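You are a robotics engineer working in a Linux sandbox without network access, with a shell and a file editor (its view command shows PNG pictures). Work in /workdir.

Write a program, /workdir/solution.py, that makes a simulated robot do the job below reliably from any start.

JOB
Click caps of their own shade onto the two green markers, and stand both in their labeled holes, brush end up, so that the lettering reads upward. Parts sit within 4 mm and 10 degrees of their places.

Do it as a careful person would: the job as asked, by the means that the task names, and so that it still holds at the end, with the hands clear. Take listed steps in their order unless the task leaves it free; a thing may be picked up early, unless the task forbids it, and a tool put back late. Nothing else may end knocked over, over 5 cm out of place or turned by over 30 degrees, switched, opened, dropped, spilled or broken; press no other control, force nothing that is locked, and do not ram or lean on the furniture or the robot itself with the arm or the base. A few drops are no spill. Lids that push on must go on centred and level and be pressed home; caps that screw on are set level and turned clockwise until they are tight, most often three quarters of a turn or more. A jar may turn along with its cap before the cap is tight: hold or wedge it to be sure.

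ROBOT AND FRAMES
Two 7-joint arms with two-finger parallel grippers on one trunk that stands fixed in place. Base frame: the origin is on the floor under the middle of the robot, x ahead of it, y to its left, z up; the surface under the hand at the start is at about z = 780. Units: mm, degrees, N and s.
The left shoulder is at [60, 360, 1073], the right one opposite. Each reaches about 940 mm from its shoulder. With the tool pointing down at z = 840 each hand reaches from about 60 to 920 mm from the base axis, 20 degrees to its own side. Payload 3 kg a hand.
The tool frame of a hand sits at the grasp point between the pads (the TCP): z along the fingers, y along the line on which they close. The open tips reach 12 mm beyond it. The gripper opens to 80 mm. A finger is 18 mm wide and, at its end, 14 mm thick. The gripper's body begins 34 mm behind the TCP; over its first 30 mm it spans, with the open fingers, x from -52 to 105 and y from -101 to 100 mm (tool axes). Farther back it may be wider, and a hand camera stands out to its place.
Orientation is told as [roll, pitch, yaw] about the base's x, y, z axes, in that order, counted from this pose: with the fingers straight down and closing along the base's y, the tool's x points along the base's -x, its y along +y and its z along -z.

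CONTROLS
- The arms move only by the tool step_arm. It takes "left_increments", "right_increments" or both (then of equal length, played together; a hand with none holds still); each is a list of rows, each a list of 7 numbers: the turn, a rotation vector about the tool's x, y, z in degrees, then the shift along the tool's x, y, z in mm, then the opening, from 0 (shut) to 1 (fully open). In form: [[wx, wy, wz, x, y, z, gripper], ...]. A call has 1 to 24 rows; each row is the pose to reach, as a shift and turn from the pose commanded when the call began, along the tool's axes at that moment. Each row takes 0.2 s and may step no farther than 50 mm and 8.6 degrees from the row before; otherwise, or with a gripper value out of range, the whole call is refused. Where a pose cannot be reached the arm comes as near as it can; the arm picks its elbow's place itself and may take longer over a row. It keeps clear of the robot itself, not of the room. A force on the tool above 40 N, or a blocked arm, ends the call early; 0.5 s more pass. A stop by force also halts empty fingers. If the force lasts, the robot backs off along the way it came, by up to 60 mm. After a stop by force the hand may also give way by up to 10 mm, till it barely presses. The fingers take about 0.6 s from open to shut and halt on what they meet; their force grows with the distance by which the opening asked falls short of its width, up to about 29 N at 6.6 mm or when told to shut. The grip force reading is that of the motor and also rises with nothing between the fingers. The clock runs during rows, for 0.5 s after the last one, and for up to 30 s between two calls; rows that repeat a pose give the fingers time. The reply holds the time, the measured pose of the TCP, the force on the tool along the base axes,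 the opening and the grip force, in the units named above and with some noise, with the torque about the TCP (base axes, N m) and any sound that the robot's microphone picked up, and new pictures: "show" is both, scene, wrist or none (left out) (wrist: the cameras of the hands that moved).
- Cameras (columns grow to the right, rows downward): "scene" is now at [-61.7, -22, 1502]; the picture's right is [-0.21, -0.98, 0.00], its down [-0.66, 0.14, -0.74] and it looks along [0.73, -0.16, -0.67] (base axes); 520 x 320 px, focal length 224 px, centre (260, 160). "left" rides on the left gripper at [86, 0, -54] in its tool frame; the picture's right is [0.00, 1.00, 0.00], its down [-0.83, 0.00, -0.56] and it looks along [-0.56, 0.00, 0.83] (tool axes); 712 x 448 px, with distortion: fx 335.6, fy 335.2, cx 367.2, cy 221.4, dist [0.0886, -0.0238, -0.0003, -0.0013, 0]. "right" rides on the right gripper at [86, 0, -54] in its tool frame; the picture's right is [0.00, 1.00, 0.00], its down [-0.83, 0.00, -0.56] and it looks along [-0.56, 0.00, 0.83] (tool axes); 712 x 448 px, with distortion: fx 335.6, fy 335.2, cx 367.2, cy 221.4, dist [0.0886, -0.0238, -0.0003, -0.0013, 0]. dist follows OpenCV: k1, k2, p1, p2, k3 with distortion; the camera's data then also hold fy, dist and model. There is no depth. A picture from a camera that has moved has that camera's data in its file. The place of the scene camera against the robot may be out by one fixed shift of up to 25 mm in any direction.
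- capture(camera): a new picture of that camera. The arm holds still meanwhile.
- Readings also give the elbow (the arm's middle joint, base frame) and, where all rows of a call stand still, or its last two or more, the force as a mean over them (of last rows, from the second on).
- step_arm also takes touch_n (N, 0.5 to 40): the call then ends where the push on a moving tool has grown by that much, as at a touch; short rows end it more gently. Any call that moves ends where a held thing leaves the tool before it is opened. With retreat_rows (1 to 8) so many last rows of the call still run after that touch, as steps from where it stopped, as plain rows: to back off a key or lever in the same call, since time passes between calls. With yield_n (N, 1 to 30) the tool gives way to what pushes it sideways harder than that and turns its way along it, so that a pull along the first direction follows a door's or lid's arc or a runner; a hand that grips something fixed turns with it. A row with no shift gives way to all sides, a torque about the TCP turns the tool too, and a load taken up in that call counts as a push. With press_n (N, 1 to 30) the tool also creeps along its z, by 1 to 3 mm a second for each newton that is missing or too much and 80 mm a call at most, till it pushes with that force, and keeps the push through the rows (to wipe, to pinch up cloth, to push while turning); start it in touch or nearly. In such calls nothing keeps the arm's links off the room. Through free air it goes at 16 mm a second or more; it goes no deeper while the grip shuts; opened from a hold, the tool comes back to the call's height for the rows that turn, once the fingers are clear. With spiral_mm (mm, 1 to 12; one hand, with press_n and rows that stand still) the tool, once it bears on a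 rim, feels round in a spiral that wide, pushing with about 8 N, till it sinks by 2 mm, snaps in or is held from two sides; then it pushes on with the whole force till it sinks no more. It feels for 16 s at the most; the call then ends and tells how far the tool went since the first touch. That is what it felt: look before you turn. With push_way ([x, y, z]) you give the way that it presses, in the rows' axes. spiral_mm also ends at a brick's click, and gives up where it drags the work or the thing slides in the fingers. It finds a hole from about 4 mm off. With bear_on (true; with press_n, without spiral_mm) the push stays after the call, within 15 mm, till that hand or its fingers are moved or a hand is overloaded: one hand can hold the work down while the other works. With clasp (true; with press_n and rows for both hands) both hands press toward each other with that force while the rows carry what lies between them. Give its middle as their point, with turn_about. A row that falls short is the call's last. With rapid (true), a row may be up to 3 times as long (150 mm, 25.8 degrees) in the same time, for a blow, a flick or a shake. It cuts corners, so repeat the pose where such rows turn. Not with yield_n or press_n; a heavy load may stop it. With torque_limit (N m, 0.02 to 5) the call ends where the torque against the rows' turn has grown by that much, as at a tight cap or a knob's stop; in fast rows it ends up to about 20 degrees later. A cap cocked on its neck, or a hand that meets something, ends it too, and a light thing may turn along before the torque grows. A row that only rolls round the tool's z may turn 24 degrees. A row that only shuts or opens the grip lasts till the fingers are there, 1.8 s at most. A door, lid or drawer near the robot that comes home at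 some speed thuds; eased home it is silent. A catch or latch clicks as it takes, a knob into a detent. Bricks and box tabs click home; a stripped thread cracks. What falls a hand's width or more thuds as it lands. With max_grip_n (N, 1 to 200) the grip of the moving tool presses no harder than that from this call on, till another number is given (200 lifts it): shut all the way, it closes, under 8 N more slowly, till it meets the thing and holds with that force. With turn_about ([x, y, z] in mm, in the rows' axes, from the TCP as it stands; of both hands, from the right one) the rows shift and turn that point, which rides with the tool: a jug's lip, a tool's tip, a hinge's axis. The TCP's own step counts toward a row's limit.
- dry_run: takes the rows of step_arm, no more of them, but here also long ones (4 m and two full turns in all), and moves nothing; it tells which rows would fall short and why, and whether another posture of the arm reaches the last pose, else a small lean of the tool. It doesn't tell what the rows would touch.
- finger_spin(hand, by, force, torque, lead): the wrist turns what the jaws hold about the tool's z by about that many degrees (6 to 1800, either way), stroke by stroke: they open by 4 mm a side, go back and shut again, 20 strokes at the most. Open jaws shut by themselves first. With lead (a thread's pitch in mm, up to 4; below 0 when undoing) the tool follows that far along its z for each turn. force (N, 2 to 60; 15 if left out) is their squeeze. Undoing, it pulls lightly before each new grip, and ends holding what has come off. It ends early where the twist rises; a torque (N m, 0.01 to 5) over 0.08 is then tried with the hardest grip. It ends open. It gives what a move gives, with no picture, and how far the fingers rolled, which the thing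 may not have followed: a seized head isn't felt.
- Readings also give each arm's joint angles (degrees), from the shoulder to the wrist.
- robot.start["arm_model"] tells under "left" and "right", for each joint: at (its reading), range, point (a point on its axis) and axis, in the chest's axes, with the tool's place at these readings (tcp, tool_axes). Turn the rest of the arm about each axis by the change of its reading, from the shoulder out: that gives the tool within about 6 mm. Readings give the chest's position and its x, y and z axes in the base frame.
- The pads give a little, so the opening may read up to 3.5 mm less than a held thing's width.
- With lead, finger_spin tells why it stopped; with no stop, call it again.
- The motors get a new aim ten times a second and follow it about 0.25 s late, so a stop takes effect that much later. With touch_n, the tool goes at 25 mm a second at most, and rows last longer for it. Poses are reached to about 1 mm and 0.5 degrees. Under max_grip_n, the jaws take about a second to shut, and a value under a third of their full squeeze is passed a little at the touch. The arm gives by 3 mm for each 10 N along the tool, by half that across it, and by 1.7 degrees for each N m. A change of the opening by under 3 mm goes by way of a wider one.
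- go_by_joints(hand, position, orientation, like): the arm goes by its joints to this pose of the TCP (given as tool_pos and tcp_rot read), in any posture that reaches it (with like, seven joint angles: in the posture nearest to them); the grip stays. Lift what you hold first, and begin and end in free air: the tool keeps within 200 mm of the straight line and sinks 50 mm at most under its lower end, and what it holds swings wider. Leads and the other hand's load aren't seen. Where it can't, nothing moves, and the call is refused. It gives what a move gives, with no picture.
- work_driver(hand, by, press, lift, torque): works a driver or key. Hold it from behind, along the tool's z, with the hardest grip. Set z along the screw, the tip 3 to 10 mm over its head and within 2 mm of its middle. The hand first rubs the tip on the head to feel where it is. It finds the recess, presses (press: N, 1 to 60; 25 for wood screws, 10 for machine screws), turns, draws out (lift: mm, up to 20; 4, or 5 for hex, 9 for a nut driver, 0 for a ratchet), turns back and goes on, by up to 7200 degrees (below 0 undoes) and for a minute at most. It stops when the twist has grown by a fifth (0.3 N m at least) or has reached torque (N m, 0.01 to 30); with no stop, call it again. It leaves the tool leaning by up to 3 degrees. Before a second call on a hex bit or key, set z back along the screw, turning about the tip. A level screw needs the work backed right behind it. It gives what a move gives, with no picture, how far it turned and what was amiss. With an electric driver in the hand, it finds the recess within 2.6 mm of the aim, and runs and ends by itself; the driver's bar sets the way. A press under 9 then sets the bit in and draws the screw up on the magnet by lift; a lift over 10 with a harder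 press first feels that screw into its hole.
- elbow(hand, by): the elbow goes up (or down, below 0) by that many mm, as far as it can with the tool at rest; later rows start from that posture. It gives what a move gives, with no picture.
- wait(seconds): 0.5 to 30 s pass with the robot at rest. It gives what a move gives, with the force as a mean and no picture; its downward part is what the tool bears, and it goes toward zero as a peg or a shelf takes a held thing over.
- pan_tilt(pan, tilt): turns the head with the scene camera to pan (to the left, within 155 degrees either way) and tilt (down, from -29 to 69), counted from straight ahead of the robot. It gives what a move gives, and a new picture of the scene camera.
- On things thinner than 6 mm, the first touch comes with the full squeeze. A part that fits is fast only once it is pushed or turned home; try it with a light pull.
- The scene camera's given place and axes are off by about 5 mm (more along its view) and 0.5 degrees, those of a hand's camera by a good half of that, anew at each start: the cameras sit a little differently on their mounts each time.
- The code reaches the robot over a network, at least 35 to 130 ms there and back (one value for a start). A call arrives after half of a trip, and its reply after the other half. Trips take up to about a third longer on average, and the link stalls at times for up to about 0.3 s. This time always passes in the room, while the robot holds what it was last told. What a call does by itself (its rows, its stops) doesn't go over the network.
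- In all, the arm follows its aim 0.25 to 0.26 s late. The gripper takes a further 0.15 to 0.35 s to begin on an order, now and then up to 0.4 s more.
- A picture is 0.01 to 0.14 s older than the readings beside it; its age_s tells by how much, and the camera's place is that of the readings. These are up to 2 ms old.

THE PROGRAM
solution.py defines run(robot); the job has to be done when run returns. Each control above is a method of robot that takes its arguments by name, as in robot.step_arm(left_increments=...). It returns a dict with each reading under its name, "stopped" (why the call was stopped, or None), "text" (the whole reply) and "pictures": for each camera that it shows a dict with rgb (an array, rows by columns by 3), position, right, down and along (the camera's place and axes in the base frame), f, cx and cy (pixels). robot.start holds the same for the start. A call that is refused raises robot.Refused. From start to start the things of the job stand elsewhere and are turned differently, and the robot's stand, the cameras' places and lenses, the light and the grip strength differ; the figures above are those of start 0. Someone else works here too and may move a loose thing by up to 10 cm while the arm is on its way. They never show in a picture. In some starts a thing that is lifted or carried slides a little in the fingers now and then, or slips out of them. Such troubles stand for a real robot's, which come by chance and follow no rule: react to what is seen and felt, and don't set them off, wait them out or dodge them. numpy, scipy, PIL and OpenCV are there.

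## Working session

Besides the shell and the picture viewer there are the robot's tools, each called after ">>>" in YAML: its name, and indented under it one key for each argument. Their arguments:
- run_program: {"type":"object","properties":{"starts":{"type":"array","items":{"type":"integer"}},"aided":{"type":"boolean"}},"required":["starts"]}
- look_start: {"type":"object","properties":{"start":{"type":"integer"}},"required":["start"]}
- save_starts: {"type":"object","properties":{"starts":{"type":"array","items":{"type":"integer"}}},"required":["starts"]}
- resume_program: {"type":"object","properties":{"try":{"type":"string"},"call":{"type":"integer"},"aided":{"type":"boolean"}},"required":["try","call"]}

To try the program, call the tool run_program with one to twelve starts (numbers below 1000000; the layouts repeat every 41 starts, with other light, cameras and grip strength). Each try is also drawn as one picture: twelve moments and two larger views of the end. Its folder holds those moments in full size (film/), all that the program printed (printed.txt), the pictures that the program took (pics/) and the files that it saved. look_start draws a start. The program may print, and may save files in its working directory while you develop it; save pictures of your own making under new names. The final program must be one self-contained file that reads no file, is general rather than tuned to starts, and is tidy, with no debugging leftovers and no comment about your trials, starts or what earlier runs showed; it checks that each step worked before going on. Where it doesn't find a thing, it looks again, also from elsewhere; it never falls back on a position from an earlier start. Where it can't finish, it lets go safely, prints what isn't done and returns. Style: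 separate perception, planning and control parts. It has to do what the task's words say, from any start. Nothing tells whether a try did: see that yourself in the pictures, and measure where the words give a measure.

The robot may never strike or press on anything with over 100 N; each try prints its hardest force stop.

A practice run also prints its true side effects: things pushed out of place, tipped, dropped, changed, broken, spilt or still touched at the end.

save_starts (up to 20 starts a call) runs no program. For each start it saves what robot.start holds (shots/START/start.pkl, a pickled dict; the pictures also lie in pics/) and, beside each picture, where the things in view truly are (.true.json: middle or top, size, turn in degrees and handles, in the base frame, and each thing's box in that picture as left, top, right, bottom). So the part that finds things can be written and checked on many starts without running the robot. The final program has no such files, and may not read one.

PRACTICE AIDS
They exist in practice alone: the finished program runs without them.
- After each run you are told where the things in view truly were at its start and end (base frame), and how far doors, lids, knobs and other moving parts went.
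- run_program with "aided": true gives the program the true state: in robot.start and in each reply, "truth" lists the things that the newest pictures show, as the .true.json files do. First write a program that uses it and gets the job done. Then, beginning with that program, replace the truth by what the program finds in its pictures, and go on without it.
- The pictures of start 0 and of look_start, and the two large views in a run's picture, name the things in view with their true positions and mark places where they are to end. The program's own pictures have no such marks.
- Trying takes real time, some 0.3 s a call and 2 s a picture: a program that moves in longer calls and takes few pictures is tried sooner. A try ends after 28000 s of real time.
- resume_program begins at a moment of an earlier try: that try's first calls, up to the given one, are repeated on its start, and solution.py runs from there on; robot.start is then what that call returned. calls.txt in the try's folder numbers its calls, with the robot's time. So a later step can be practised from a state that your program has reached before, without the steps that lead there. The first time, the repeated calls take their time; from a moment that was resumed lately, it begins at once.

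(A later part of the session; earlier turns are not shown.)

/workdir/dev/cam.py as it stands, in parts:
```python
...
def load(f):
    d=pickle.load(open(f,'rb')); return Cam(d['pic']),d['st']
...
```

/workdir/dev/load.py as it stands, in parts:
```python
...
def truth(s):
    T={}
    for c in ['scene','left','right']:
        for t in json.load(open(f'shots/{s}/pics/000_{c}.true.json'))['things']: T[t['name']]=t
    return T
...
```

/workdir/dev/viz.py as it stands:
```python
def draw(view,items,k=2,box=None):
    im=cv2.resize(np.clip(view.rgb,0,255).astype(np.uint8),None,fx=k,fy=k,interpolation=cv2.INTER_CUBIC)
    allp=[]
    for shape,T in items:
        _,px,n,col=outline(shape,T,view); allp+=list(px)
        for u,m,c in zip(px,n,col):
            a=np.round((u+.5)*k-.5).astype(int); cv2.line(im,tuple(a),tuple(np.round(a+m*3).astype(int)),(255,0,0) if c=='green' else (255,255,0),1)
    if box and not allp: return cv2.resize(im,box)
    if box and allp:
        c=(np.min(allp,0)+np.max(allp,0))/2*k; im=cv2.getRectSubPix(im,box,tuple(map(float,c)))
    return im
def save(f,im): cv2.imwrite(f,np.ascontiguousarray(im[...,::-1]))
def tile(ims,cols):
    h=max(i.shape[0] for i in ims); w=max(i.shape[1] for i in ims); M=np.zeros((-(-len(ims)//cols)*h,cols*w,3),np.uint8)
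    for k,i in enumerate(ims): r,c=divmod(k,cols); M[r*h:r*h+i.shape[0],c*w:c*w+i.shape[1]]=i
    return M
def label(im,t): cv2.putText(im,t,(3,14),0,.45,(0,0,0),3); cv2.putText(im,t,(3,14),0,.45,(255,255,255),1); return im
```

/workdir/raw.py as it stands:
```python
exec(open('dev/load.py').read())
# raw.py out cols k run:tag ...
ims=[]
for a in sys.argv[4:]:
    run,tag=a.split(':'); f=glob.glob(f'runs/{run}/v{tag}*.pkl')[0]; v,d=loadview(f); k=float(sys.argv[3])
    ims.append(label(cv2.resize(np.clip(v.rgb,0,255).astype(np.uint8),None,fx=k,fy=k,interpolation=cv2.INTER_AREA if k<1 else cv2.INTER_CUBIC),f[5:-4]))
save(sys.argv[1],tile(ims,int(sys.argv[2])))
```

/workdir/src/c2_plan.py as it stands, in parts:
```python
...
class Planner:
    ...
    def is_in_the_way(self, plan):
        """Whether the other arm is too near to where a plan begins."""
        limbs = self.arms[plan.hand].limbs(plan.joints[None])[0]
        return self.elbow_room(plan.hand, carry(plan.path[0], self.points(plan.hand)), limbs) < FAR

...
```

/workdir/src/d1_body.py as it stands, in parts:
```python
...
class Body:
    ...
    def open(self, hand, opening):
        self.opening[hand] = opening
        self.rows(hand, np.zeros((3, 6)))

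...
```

View /workdir/v/r.png

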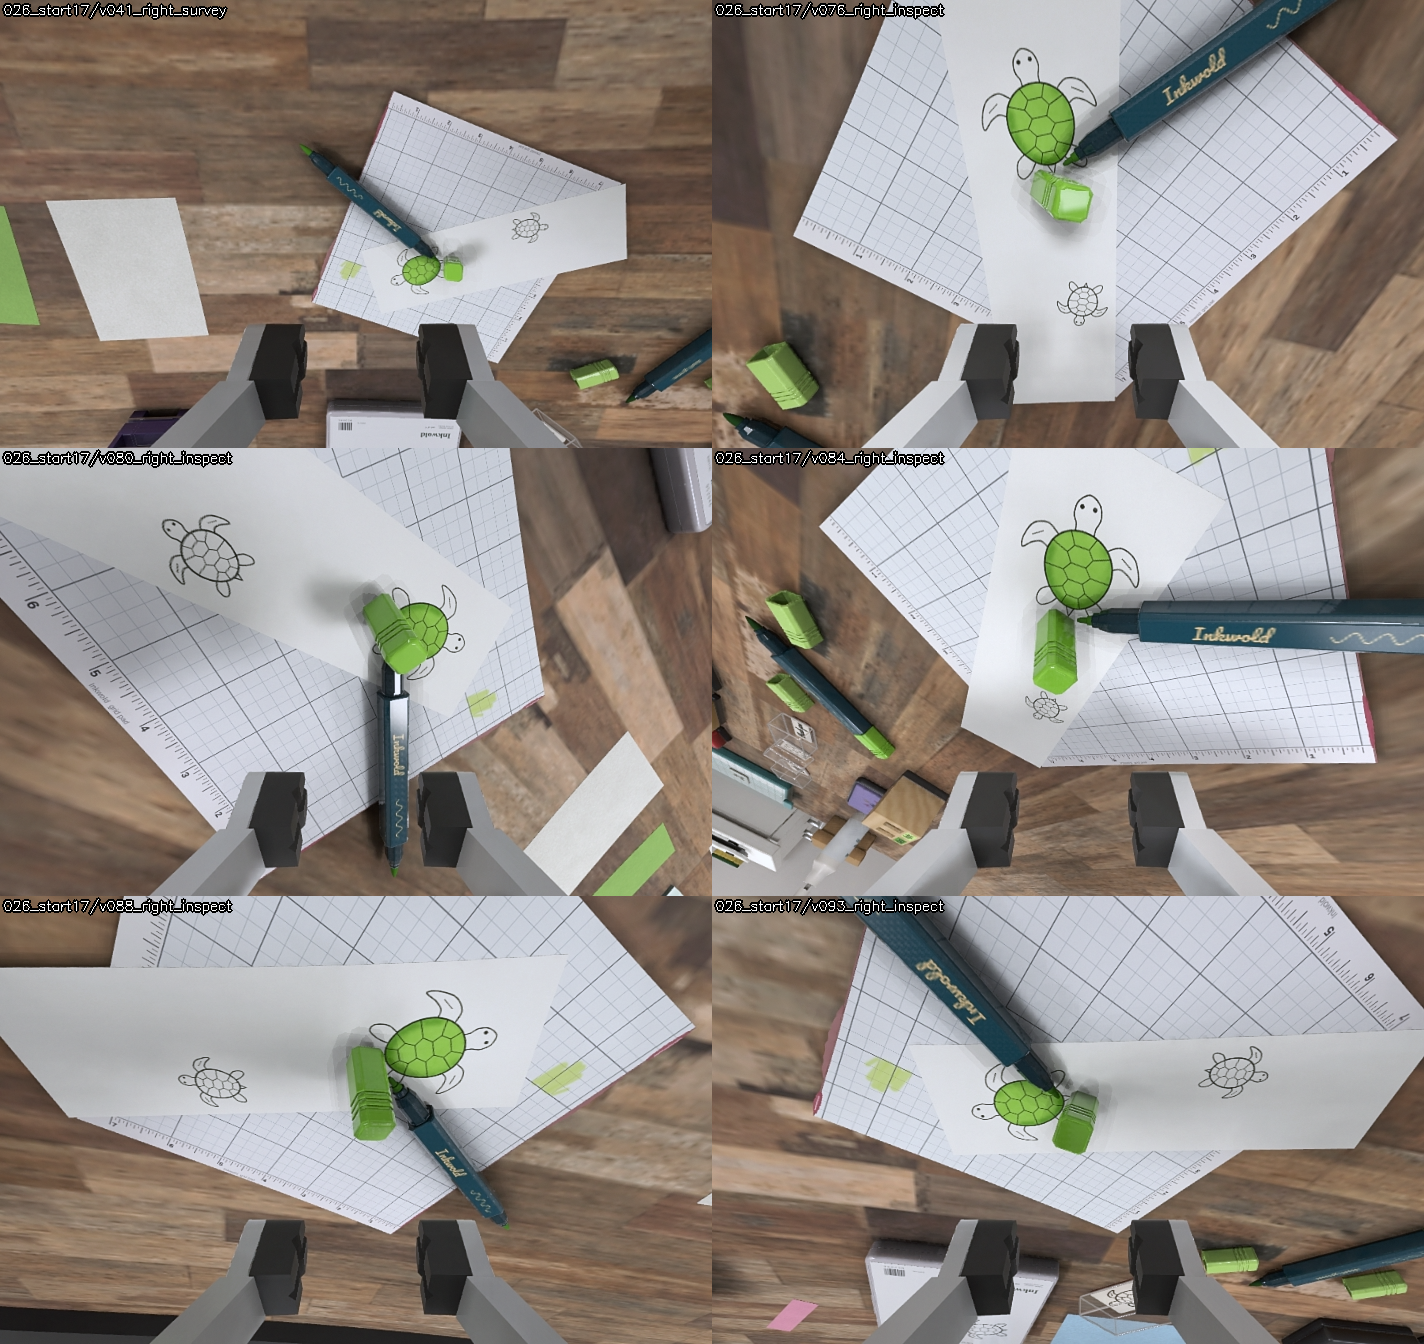

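```bash
cd /workdir; cat t_plan.py; cat t_askew.py; grep -c "slipped" runs/02[3-6]*/printed.txt | grep -v ":0"
```

```text
exec(open('dev/load.py').read())
class Fake: pass
def put(job,h,T,q,w=None):
    s=job.body.state; s[h+'_tool_pos']=T[:3,3]; s[h+'_tcp_rot']=tool_angles(T); s[h+'_joint angles']=q
    if w is not None: s[h+'_grip_width']=w
    if job.body.load[h]: job.body.load[h].pose=T@job.body.load[h].grip
def go(job,pl,what):
    if pl is None: print('   NONE',what); return False
    r=job.plan.route(pl.hand,pl.joints); n='X' if r is None else len(r)
    if r is not None and job.body.load[pl.hand]:
        P=job.plan.arms[pl.hand].forward(r)[0][:,:3,3]; STAT.append((what,n,round(P[:,0].min()-job.world.front[0]+165),round(P[:,2].max()-780)))
    if V or n=='X' or pl.cost>15: print('  ',what,pl.hand,round(pl.cost,1),'stops',n,pl.joints.round(),pl.path[-1][:3,3].round(),tool_angles(pl.path[-1]).round())
    put(job,pl.hand,pl.path[0],pl.joints); return True
STAT=[]
def pick(job,h,p,**k):
    go(job,job.plan.rest(OTHER[h]),'rest')
    pl=job.plan.grasp(h,p,**k)
    if not go(job,pl,'grasp '+p.kind): return False
    p.grip=squared(inverse(pl.path[2])@p.pose); job.body.load[h]=p; put(job,h,pl.path[0],pl.joints,13); return True
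V=len(sys.argv)>3
for s in range(int(sys.argv[1]),int(sys.argv[2])):
    t0=time.time()
    r=Fake(); r.start=pickle.load(open(f'shots/{s}/start.pkl','rb')); job=Job(r); w=job.world; w.parts=true_parts(truth(s))
    job.body.mount={h:cal[s,h][0] for h in HANDS}; job.body.lens={h:startview(s,h) for h in HANDS}; w.front=w.stand.position*[1,1,0]+[-140,0,TABLE_Z]
    print(s,w.stand.position,w.missing(SHADES))
    for sh in SHADES:
        m=w.of('marker',sh)[0]
        while m.open_ends:
            ch=[(job.ease(h,m)+job.ease(OTHER[h],c),h,k) for h in HANDS for k,c in enumerate(w.of('cap',sh))]
            c,h,k=min(ch)
            if job.holder(m): c,h,k=min(x for x in ch if x[1]==job.holder(m))
            if not np.isfinite(c): print('   no assignment',sh,ch,[x.position for x in w.of('cap',sh)],m.position); break
            cap=w.of('cap',sh)[k]
            if h=='left': pick(job,'right',cap)
            if not job.holder(m): pick(job,h,m)
            if h=='right': pick(job,OTHER[h],cap)
            e=m.open_ends[0]; pl=job.plan.meeting(h,e)
            if pl is None: print('   NO MEETING',m.grip,cap.grip)
            else:
                b=job.plan.is_in_the_way(pl[0]); done=False
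                if b and not job.plan.is_in_the_way(pl[1]): go(job,pl[1],'moving1'); b=job.plan.route(h,pl[0].joints) is None; done=not b
                if b: go(job,job.plan.rest(OTHER[h]),'aside')
                go(job,pl[0],'still'); done or go(job,pl[1],'moving'); V and print('      ',[(c,T[:3,3].round()) for c,T in pl[1].choice[1]])
            w.parts.remove(job.body.unload(OTHER[h])); m.capped.add(e); go(job,job.plan.rest(OTHER[h]),'rest')
        h=job.holder(m)
        if h:
            g=np.mgrid[200:900:5,-500:500:5].reshape(2,-1).T; g=np.c_[g,np.full(len(g),780)]
            pl=job.plan.laying(h,(g,np.zeros(len(g),bool)),'left'); go(job,pl,'lay'); job.body.unload(h); m.pose=pl.choice.pose
    for sh in SHADES[::-1]:
        m=w.of('marker',sh)[0]
        if m.open_ends or not pick(job,'left',m,purpose="stand"): continue
        pl=job.plan.standing('left')
        if go(job,pl,'stand'):
            put(job,'left',pl.path[1],pl.joints)
            across=job.body.tool('left')[:3,1]; target=(m.position+w.hole(sh)[:3,3])/2
            go(job,job.plan.watching('right'),'watch')
            m.pose=pl.choice; m.stood=True
        job.body.unload('left')
    print('   ',' '.join(f'{a}:{n}/{e}/{z}' for a,n,e,z in STAT if n>1)); STAT.clear()
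    print('   t',round(time.time()-t0,1))
exec(open('dev/load.py').read())
import os
for run in sys.argv[1:]:
    fs=sorted(glob.glob(f'{run}/v*.pkl'))
    for a,b in zip(fs,fs[1:]):
        if not(a.endswith('_inspect.pkl') and b.endswith(('_pick.pkl','_inspect.pkl'))): continue
        (va,da),(vb,db)=loadview(a),loadview(b)
        P=[p for p in db['P'] if p.grip is None and p.kind!='stand']
        if not P: continue
        part=min(P,key=lambda p:np.linalg.norm(va.project(p.position)-[367,221]))
        t=db['truth']; t=t['things'] if isinstance(t,dict) else t
        tr=[x for x in t if x['name'].startswith(part.shade) and x['name'].endswith(part.kind)]
        if not tr: continue
        tr=min(tr,key=lambda x:np.linalg.norm(x['centre']-part.position))
        t0=time.time(); T,s=fit_askew(part,[part.pose],[va,vb])
        off=[15*(part.kind=='marker'),0,0]
        print(a[5:-12],b[-12:-4],part.kind,'flat',carry(part.pose,off)-tr['centre'],'askew',carry(T,off)-tr['centre'],'z %.1f'%T[2,3],'tilt',rotation_vector(part.pose[:3,:3].T@T[:3,:3]),tr['tilt'],f's{s:.2f} t{time.time()-t0:.1f}')
runs/023_start16/printed.txt:4
runs/023_start44/printed.txt:1
runs/025_start10/printed.txt:9
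runs/025_start14/printed.txt:1
runs/025_start17/printed.txt:5
runs/025_start5/printed.txt:1
runs/026_start10/printed.txt:1
runs/026_start14/printed.txt:1
runs/026_start17/printed.txt:1
```

```bash
cd /workdir; cp -r src old/src_26; python3 - <<'E'
s=open('t_plan.py').read()
s=s.replace("                b=job.plan.is_in_the_way(pl[0])","                P=np.array(pl[1].path); print('    MEET',sh,h,'cost %.1f'%pl[0].cost,'hold',pl[0].path[0][:3,3].round(),pl[0].path[0][:3,2],'cap z',(P[:,2,3]-780).round(),'x',(P[:,0,3].min()-w.front[0]+165).round(),P[-1][:3,2],'axis',(P[-1]@cap.grip)[:3,0])\n                b=job.plan.is_in_the_way(pl[0])")
open('t_plan.py','w').write(s)
E
(OMP_NUM_THREADS=1 python3 t_plan.py 0 4 > /tmp/a.txt 2>&1 &  OMP_NUM_THREADS=1 python3 t_plan.py 12 16 > /tmp/b.txt 2>&1; wait); cat /tmp/a.txt /tmp/b.txt | grep -v "rest:\|still:" | cut -c1-220
```

```text
0 [710. 112. 826.] []
    MEET dark left cost 18.7 hold [ 596.  -73. 1029.] [ 0.5 -0.8  0.2] cap z [416. 305. 304. 234. 234. 346. 310.] x 152.0 [ 0. -0. -1.] axis [ 0.  0. -1.]
   still left 18.7 stops 5 [   2.   25.   31.  123.  146.   65. -172.] [ 596.  -73. 1029.] [-180.  -78.  120.]
   moving right 18.7 stops 7 [11.  9. 18. 89. -3. 82. 89.] [ 600.  -80. 1090.] [  0.  -0. -60.]
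    MEET light right cost 15.7 hold [ 643.  -87. 1081.] [-0.  1. -0.] cap z [390. 372. 253. 303. 214. 372. 346.] x 149.0 [ 0.3 -0.9 -0.3] axis [ 0.7  0.  -0.7]
   moving1 left 15.7 stops 6 [  28.   -6.    1.  127.  101.   44. -167.] [ 598.  -71. 1126.] [  69.  -41. -150.]
   still right 15.7 stops 6 [  -7.   21.   16.  113.   91.   80. -178.] [ 643.  -87. 1081.] [ -90.  -45. -180.]
    MEET light right cost 16.7 hold [ 641.  -86. 1067.] [0.4 0.9 0.4] cap z [377. 376. 299. 312. 388. 364. 338.] x 167.0 [-0.5 -0.8 -0.2] axis [ 0.7 -0.  -0.7]
   still right 16.7 stops 8 [-18.  23.  30. 125. 121.  83. -18.] [ 641.  -86. 1067.] [120.  45.  -0.]
   moving left 16.7 stops 5 [  -3.   29.   25.   87.   64.   91. -153.] [ 601.  -73. 1118.] [ 72. -50. 164.]
   t 40.0
1 [560. 262. 826.] []
    MEET dark left cost 17.6 hold [ 415.    0. 1032.] [ 0.7  0.  -0.7] cap z [360. 264. 264. 155. 154. 311. 285.] x 202.0 [-0.7  0.  -0.7] axis [-0.7  0.  -0.7]
   still left 17.6 stops 5 [ -3. -19.  51. 147. -53.  24.  96.] [ 415.    0. 1032.] [ -0. -45.   0.]
   moving right 17.6 stops 8 [ 10.  41.  34.  56.   9. 123.  46.] [ 457.   -0. 1065.] [ 0. 45.  0.]
    MEET light right cost 15.0 hold [ 493.   -7. 1091.] [ 0.  1. -0.] cap z [242. 314. 225. 401. 312. 242. 268.] x 151.0 [-0. -1.  0.] axis [0.7 0.  0.7]
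   moving1 left 15.0 stops 6 [  0.  -2.  13. 153. 102.  84.  74.] [ 450.    7. 1048.] [ 90.  45. 180.]
   still right 15.0 stops 7 [-17.   1.  38. 137. 106.  76.  85.] [ 493.   -7. 1091.] [ -90.   45. -180.]
    MEET light right cost 10.8 hold [ 491.   -6. 1067.] [0.4 0.9 0.4] cap z [386. 379. 302. 305. 383. 361. 335.] x 166.0 [-0.4 -0.9 -0.4] axis [ 0.7 -0.  -0.7]
   t 36.7
2 [660. 112. 826.] []
    MEET dark left cost 20.3 hold [ 546.  -73. 1029.] [ 0.5 -0.8  0.2] cap z [410. 300. 300. 235. 235. 340. 304.] x 152.0 [ 0. -0. -1.] axis [ 0. -0. -1.]
   still left 20.3 stops 8 [   5.   19.   30.  132.  151.   69. -173.] [ 546.  -73. 1029.] [-180.  -78.  120.]
   moving right 20.3 stops 7 [  9.   0.  21. 101.  -0.  79.  90.] [ 550.  -80. 1084.] [  0.  -0. -60.]
    MEET light right cost 16.4 hold [ 547.  -86. 1051.] [ 0.5  0.9 -0. ] cap z [188. 215. 215. 305. 330. 174. 210.] x 153.0 [-0.5 -0.8 -0.2] axis [-0. -0.  1.]
   still right 16.4 stops 6 [  6.  -1.  12. 145. 132.  64.  26.] [ 547.  -86. 1051.] [120.  90.   0.]
   moving left 16.4 stops 7 [ 1. 39. 20. 96. 63. 83. 48.] [554. -73. 990.] [ 0. 78. 60.]
   grasp cap left 35.0 stops 2 [  10.   68.   40.   55.  -41.   36. -195.] [ 808. -104.  801.] [-11.  32. 117.]
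    MEET light right cost 10.9 hold [ 591.  -86. 1067.] [0.4 0.9 0.4] cap z [413. 363. 260. 290. 366. 366. 340.] x 167.0 [ 0.1 -0.7 -0.7] axis [ 0.7 -0.  -0.7]
   t 39.0
3 [560. 212. 826.] []
    MEET dark left cost 17.1 hold [ 415.  -28. 1057.] [ 0.7  0.  -0.7] cap z [385. 320. 319. 183. 180. 335. 309.] x 189.0 [-0.7 -0.  -0.7] axis [-0.7  0.  -0.7]
   still left 17.1 stops 5 [ 17. -13.  36. 141. -57.  33.  98.] [ 415.  -28. 1057.] [ -0. -45.   0.]
   moving right 17.1 stops 7 [   6.   38.   35.   57.    9.  125. -135.] [ 457.  -28. 1089.] [  -0.  -45. -180.]
    MEET light right cost 14.8 hold [ 493.  -35. 1091.] [ 0.  1. -0.] cap z [242. 315. 225. 396. 307. 242. 268.] x 154.0 [-0. -1.  0.] axis [0.7 0.  0.7]
    MEET light right cost 11.1 hold [ 491.  -34. 1067.] [0.4 0.9 0.4] cap z [386. 376. 300. 307. 384. 361. 335.] x 166.0 [-0.4 -0.9 -0.4] axis [ 0.7 -0.  -0.7]
   t 30.7
12 [610. 262. 826.] []
    MEET dark left cost 19.4 hold [535.   3. 990.] [-0.6 -0.5 -0.6] cap z [319. 261. 202. 185. 162. 269. 244.] x 110.0 [ 0.7 -0.  -0.7] axis [ 0.7 -0.  -0.7]
   still left 19.4 stops 5 [  -0.   30.   28.   99.   34.   81. -154.] [535.   3. 990.] [  30.  -45. -180.]
   moving right 19.4 stops 8 [  30.  -19.   20.  143.  -52.   35. -121.] [ 493.    0. 1024.] [  27.   38. -141.]
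    MEET light right cost 12.5 hold [ 497.   -6. 1060.] [ 0.5  0.9 -0. ] cap z [182. 220. 220. 337. 337. 182. 219.] x 151.0 [-0.5 -0.9 -0. ] axis [-0.  0.  1.]
    MEET light right cost 10.4 hold [ 541.   -6. 1067.] [0.4 0.9 0.4] cap z [386. 377. 300. 306. 383. 361. 335.] x 164.0 [-0.4 -0.9 -0.4] axis [ 0.7  0.  -0.7]
   t 42.6
13 [560. 112. 826.] []
    MEET dark left cost 15.4 hold [ 417.  -74. 1002.] [ 0.4 -0.9 -0.4] cap z [333. 207. 310. 309. 179. 283. 258.] x 146.0 [-0.7 -0.  -0.7] axis [-0.7 -0.  -0.7]
   still left 15.4 stops 5 [  18.   -0.   30.  140.  145.   33. -115.] [ 417.  -74. 1002.] [-60. -45.   0.]
   moving right 15.4 stops 6 [ 20.  28.   4.  75.  17. 119.  87.] [ 457.  -80. 1038.] [-41.  21. -68.]
    MEET light right cost 14.7 hold [ 493.  -87. 1093.] [ 0.  1. -0.] cap z [244. 314. 225. 400. 311. 244. 269.] x 150.0 [-0. -1.  0.] axis [ 0.7 -0.   0.7]
    MEET light right cost 11.0 hold [ 491.  -86. 1067.] [0.4 0.9 0.4] cap z [397. 359. 257. 308. 361. 362. 337.] x 171.0 [-0.2 -0.8 -0.5] axis [ 0.7  0.  -0.7]
   t 41.3
14 [610. 312. 826.] []
    MEET dark left cost 19.5 hold [ 497.    6. 1015.] [ 0.5 -0.9  0. ] cap z [395. 307. 307. 204. 204. 325. 288.] x 147.0 [ 0. -0. -1.] axis [ 0. -0. -1.]
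   still left 19.5 stops 7 [  11.    2.   20.  147.  147.   63. -164.] [ 497.    6. 1015.] [-60. -90.   0.]
   moving right 19.5 stops 8 [ 17.   1.  23. 102.  -0.  77. 100.] [ 500.    0. 1068.] [  0.  -0. -60.]
    MEET light right cost 13.4 hold [ 497.   -6. 1060.] [ 0.5  0.9 -0. ] cap z [182. 224. 224. 343. 342. 182. 219.] x 150.0 [-0.5 -0.9 -0. ] axis [-0.  0.  1.]
    MEET light right cost 10.1 hold [ 541.   -6. 1067.] [0.4 0.9 0.4] cap z [386. 377. 300. 309. 386. 361. 335.] x 169.0 [-0.4 -0.9 -0.4] axis [ 0.7 -0.  -0.7]
   t 36.0
15 [610. 212. 826.] []
    MEET dark left cost 19.8 hold [ 497.  -22. 1015.] [ 0.5 -0.9  0. ] cap z [395. 312. 311. 200. 201. 325. 288.] x 148.0 [ 0. -0. -1.] axis [ 0. -0. -1.]
   still left 19.8 stops 5 [  17.    5.   17.  144.  150.   61. -166.] [ 497.  -22. 1015.] [-60. -90.   0.]
   moving right 19.8 stops 7 [  8.  -2.  28. 106.   1.  76.  96.] [ 500.  -28. 1068.] [  0.  -0. -60.]
    MEET light right cost 11.8 hold [ 497.  -34. 1060.] [ 0.5  0.9 -0. ] cap z [182. 220. 221. 340. 340. 182. 219.] x 152.0 [-0.5 -0.9 -0. ] axis [-0.  0.  1.]
    MEET light right cost 10.2 hold [ 541.  -34. 1067.] [0.4 0.9 0.4] cap z [386. 380. 303. 307. 384. 361. 335.] x 169.0 [-0.4 -0.9 -0.4] axis [ 0.7  0.  -0.7]
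   t 34.2
```

```bash
cd /workdir; for r in 023_start16 023_start44 025_start10 025_start17 025_start5 026_start10 025_start14; do echo == $r; grep -n "slipped\|\] pick \|click\|lay_down\|stand_up" runs/$r/log.txt | grep -A1 -B1 "slipped" | sed -e 's/^[0-9]*[:-]//' -e 's/  */ /g' | cut -c1-130 | grep -v "^--"; done; head -c 1500 runs/025_start10/calls.txt | head -5; ls runs/025_start10/pics | head -3
```

```text
== 023_start16
[316s #153] click right
[330s #158] !! SETBACK in click something slipped out of the left hand
[335s #161] pick left <light cap [381.7 426.6 786.8] h157 up0.00 c[] s0.90 l0.00>
[370s #177] click right
[388s #184] !! SETBACK in measure_loads something slipped out of the left hand
[395s #187] pick left <light cap [435.8 14.4 797.5] h1 up-1.00 c[] s0.97 l0.00>
-
[487s #232] click right
[497s #236] !! SETBACK in click something slipped out of the left hand
[505s #239] pick left <light cap [503.3 230.6 786.8] h41 up0.00 c[] s0.98 l0.00>
-
[642s #311] click right
[661s #318] !! SETBACK in click something slipped out of the left hand
[672s #323] pick left <light cap [500.8 179.7 786.8] h166 up0.00 c[] s0.98 l0.00>
== 023_start44
[297s #142] click right
[320s #152] !! SETBACK in measure_loads something slipped out of the left hand
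[327s #155] pick left <light cap [486.3 -7.2 786.8] h46 up0.00 c[] s0.98 l0.00>
== 025_start10
[161s #68] click right
[180s #74] !! SETBACK in click something slipped out of the left hand
[190s #78] pick left <dark cap [585.6 240.8 797.5] h-9 up-1.00 c[] s0.87 l0.00> cap
[230s #95] click right
[246s #103] !! SETBACK in measure_loads something slipped out of the left hand
[257s #107] pick left <dark cap [598.9 170.4 786.8] h66 up0.00 c[] s0.94 l0.00> cap
[299s #125] click right
[321s #137] !! SETBACK in measure_loads something slipped out of the left hand
[328s #140] pick left <dark cap [506.2 30. 797.5] h-9 up-1.00 c[] s0.98 l0.00> cap
-
[423s #186] click right
[429s #189] !! SETBACK in click something slipped out of the left hand
[431s #191] pick left <dark cap [521.9 138. 786.8] h87 up0.00 c[] s0.94 l0.00> cap
-
[647s #296] click right
[663s #301] !! SETBACK in click something slipped out of the left hand
[670s #304] pick left <light cap [659. 74.7 786.8] h152 up0.00 c[] s0.99 l0.00> cap
-
[928s #440] click right
[938s #444] !! SETBACK in click something slipped out of the left hand
[939s #446] pick left <light cap [516.4 394.1 786.8] h162 up0.00 c[] s0.91 l0.00> cap
[976s #462] click right
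[1002s #476] !! SETBACK in measure_loads something slipped out of the left hand
[1010s #479] lay_down right
-
[1185s #557] click right
[1191s #560] !! SETBACK in click something slipped out of the left hand
[1195s #562] pick left <light cap [555.4 130.6 786.8] h56 up0.00 c[] s0.97 l0.00> cap
[1233s #579] click right
[1264s #597] !! SETBACK in measure_loads something slipped out of the left hand
[1272s #600] pick left <light cap [547.3 182.8 797.5] h84 up-1.00 c[] s0.77 l0.00> cap
== 025_start17
[78s #26] pick right <dark cap [660.7 103.3 797.5] h89 up-1.00 c[] s1.00 l0.00> cap
[122s #46] !! SETBACK in pick something slipped out of the right hand
[130s #50] pick right <dark cap [667.6 111.1 786.8] h153 up0.00 c[] s0.94 l0.00> cap
-
[448s #208] click right
[478s #226] !! SETBACK in measure_loads something slipped out of the left hand
[485s #229] pick left <light cap [535.7 287.7 786.8] h92 up0.00 c[] s0.93 l0.00> cap
[522s #245] click right
[550s #262] !! SETBACK in measure_loads something slipped out of the left hand
[560s #266] pick left <light cap [617.4 9.8 786.8] h2 up0.00 c[] s0.90 l0.00> cap
[603s #284] click right
[633s #301] !! SETBACK in measure_loads something slipped out of the left hand
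[641s #304] pick left <light cap [520.9 249.2 786.8] h89 up0.00 c[] s0.96 l0.00> cap
[680s #321] click right
[709s #338] !! SETBACK in measure_loads something slipped out of the left hand
[724s #344] pick left <light cap [753.2 75.4 786.8] h24 up0.00 c[] s0.94 l0.00> cap
== 025_start5
[437s #206] click right
[440s #208] !! SETBACK in click something slipped out of the left hand
[448s #211] pick left <light cap [766.6 -74.2 786.8] h133 up0.00 c[] s0.95 l0.00> cap
== 026_start10
[172s #82] click right
[197s #99] !! SETBACK in measure_loads something slipped out of the left hand
[215s #110] pick left <dark cap [581.6 -67.7 786.8] h154 up0.00 c[] s0.98 l0.00> cap
== 025_start14
[101s #42] click left
[108s #45] !! SETBACK in click something slipped out of the right hand
[682s #263] lay_down left
1 10.5 s go_by_joints
2 13.3 s go_by_joints
3 13.4 s capture
4 24.0 s go_by_joints
5 26.2 s step_arm
000_left.json
000_left.png
000_right.json
```

```bash
cd /workdir; cat > t_x.py <<'E'
exec(open('dev/load.py').read())
A={}
for s in range(0,40):
    T=truth(s); S=np.array(T['wooden marker stand']['centre'])
    for n,t in T.items(): A.setdefault(n,[]).append(np.r_[np.array(t['centre'])-[S[0],S[1],780],t.get('size',[0,0,0])])
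for n,a in A.items():
    a=np.array(a); print(f'{n:32s}',len(a),a.mean(0).round(),a.std(0)[:2].round())
E
OMP_NUM_THREADS=1 python3 t_x.py; OMP_NUM_THREADS=1 python3 raw.py v/r.png 2 1 026_start17:044 026_start17:047 026_start17:056 026_start17:066
```

```text
light green marker               40 [   8. -439.   10.   13.   13.  118.] [30. 25.]
dark green marker                40 [ 110. -125.    6.   13.   13.  118.] [12. 11.]
light green brush tip cap        40 [ 104. -183.    7.   14.   13.   35.] [50. 21.]
light green fine tip cap         40 [134. -80.   7.  14.  13.  35.] [44. 38.]
dark green brush tip cap         40 [ -16. -113.   17.   14.   13.   35.] [12.  9.]
spray button                     39 [ 20. 263. 112.   0.   0.   0.] [0. 0.]
stamp scrubber                   39 [ 15. 128.   6. 130.  90.  12.] [0. 0.]
stamp cleaner spray              36 [ 20. 263.  50.  34.  34. 100.] [0. 0.]
wooden marker stand              40 [ 0.  0. 23. 80. 52. 46.] [0. 0.]
flower stamp                     34 [140. 113.   9.  45.  45.  19.] [0. 0.]
star stamp                       30 [135. 193.   9.  38.  38.  19.] [0. 0.]
dark green fine tip cap          36 [ 45. -84.   7.  14.  13.  35.] [12.  8.]
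thanks stamp                     33 [135.  23.   9.  60.  35.  19.] [0. 0.]
grid paper pad                   40 [  28. -353.    2.  188.  189.    4.] [27. 23.]
turtle card strip                39 [  26. -321.    4.    0.    0.    0.] [28. 23.]
gift box lid                     4 [ 15. 428.  36.  93.  93.  16.] [0. 0.]
square punch lever               8 [ 244. -612.   53.    0.    0.    0.] [0. 0.]
white card panel                 22 [  38. -607.    0.    0.    0.    0.] [0. 0.]
turtle stamp case lid            7 [ 279. -391.   14.    0.    0.    0.] [0. 0.]
square punch                     2 [ 245. -612.   23.   56.  110.   46.] [0. 0.]
black ink pad lid                3 [255.  -7.  14.  94.  68.  12.] [0. 0.]
gold ink pad lid                 5 [260. 113.  14.  94.  68.  12.] [0. 0.]
black ink pad                    1 [255.  -7.   7.  94.  68.  15.] [0. 0.]
gold ink pad                     1 [260. 113.   7.  94.  68.  15.] [0. 0.]
turtle stamp                     7 [ 234. -241.    9.   72.   62.   19.] [0. 0.]
turtle stamp case                3 [ 279. -386.    4.  135.  190.    7.] [0. 0.]
square punch ram                 1 [ 218. -612.   34.    0.    0.    0.] [0. 0.]
pink card offcut                 1 [ 345. -537.    0.    0.    0.    0.] [0. 0.]
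green card strip                 3 [  30. -722.    0.    0.    0.    0.] [0. 0.]
```

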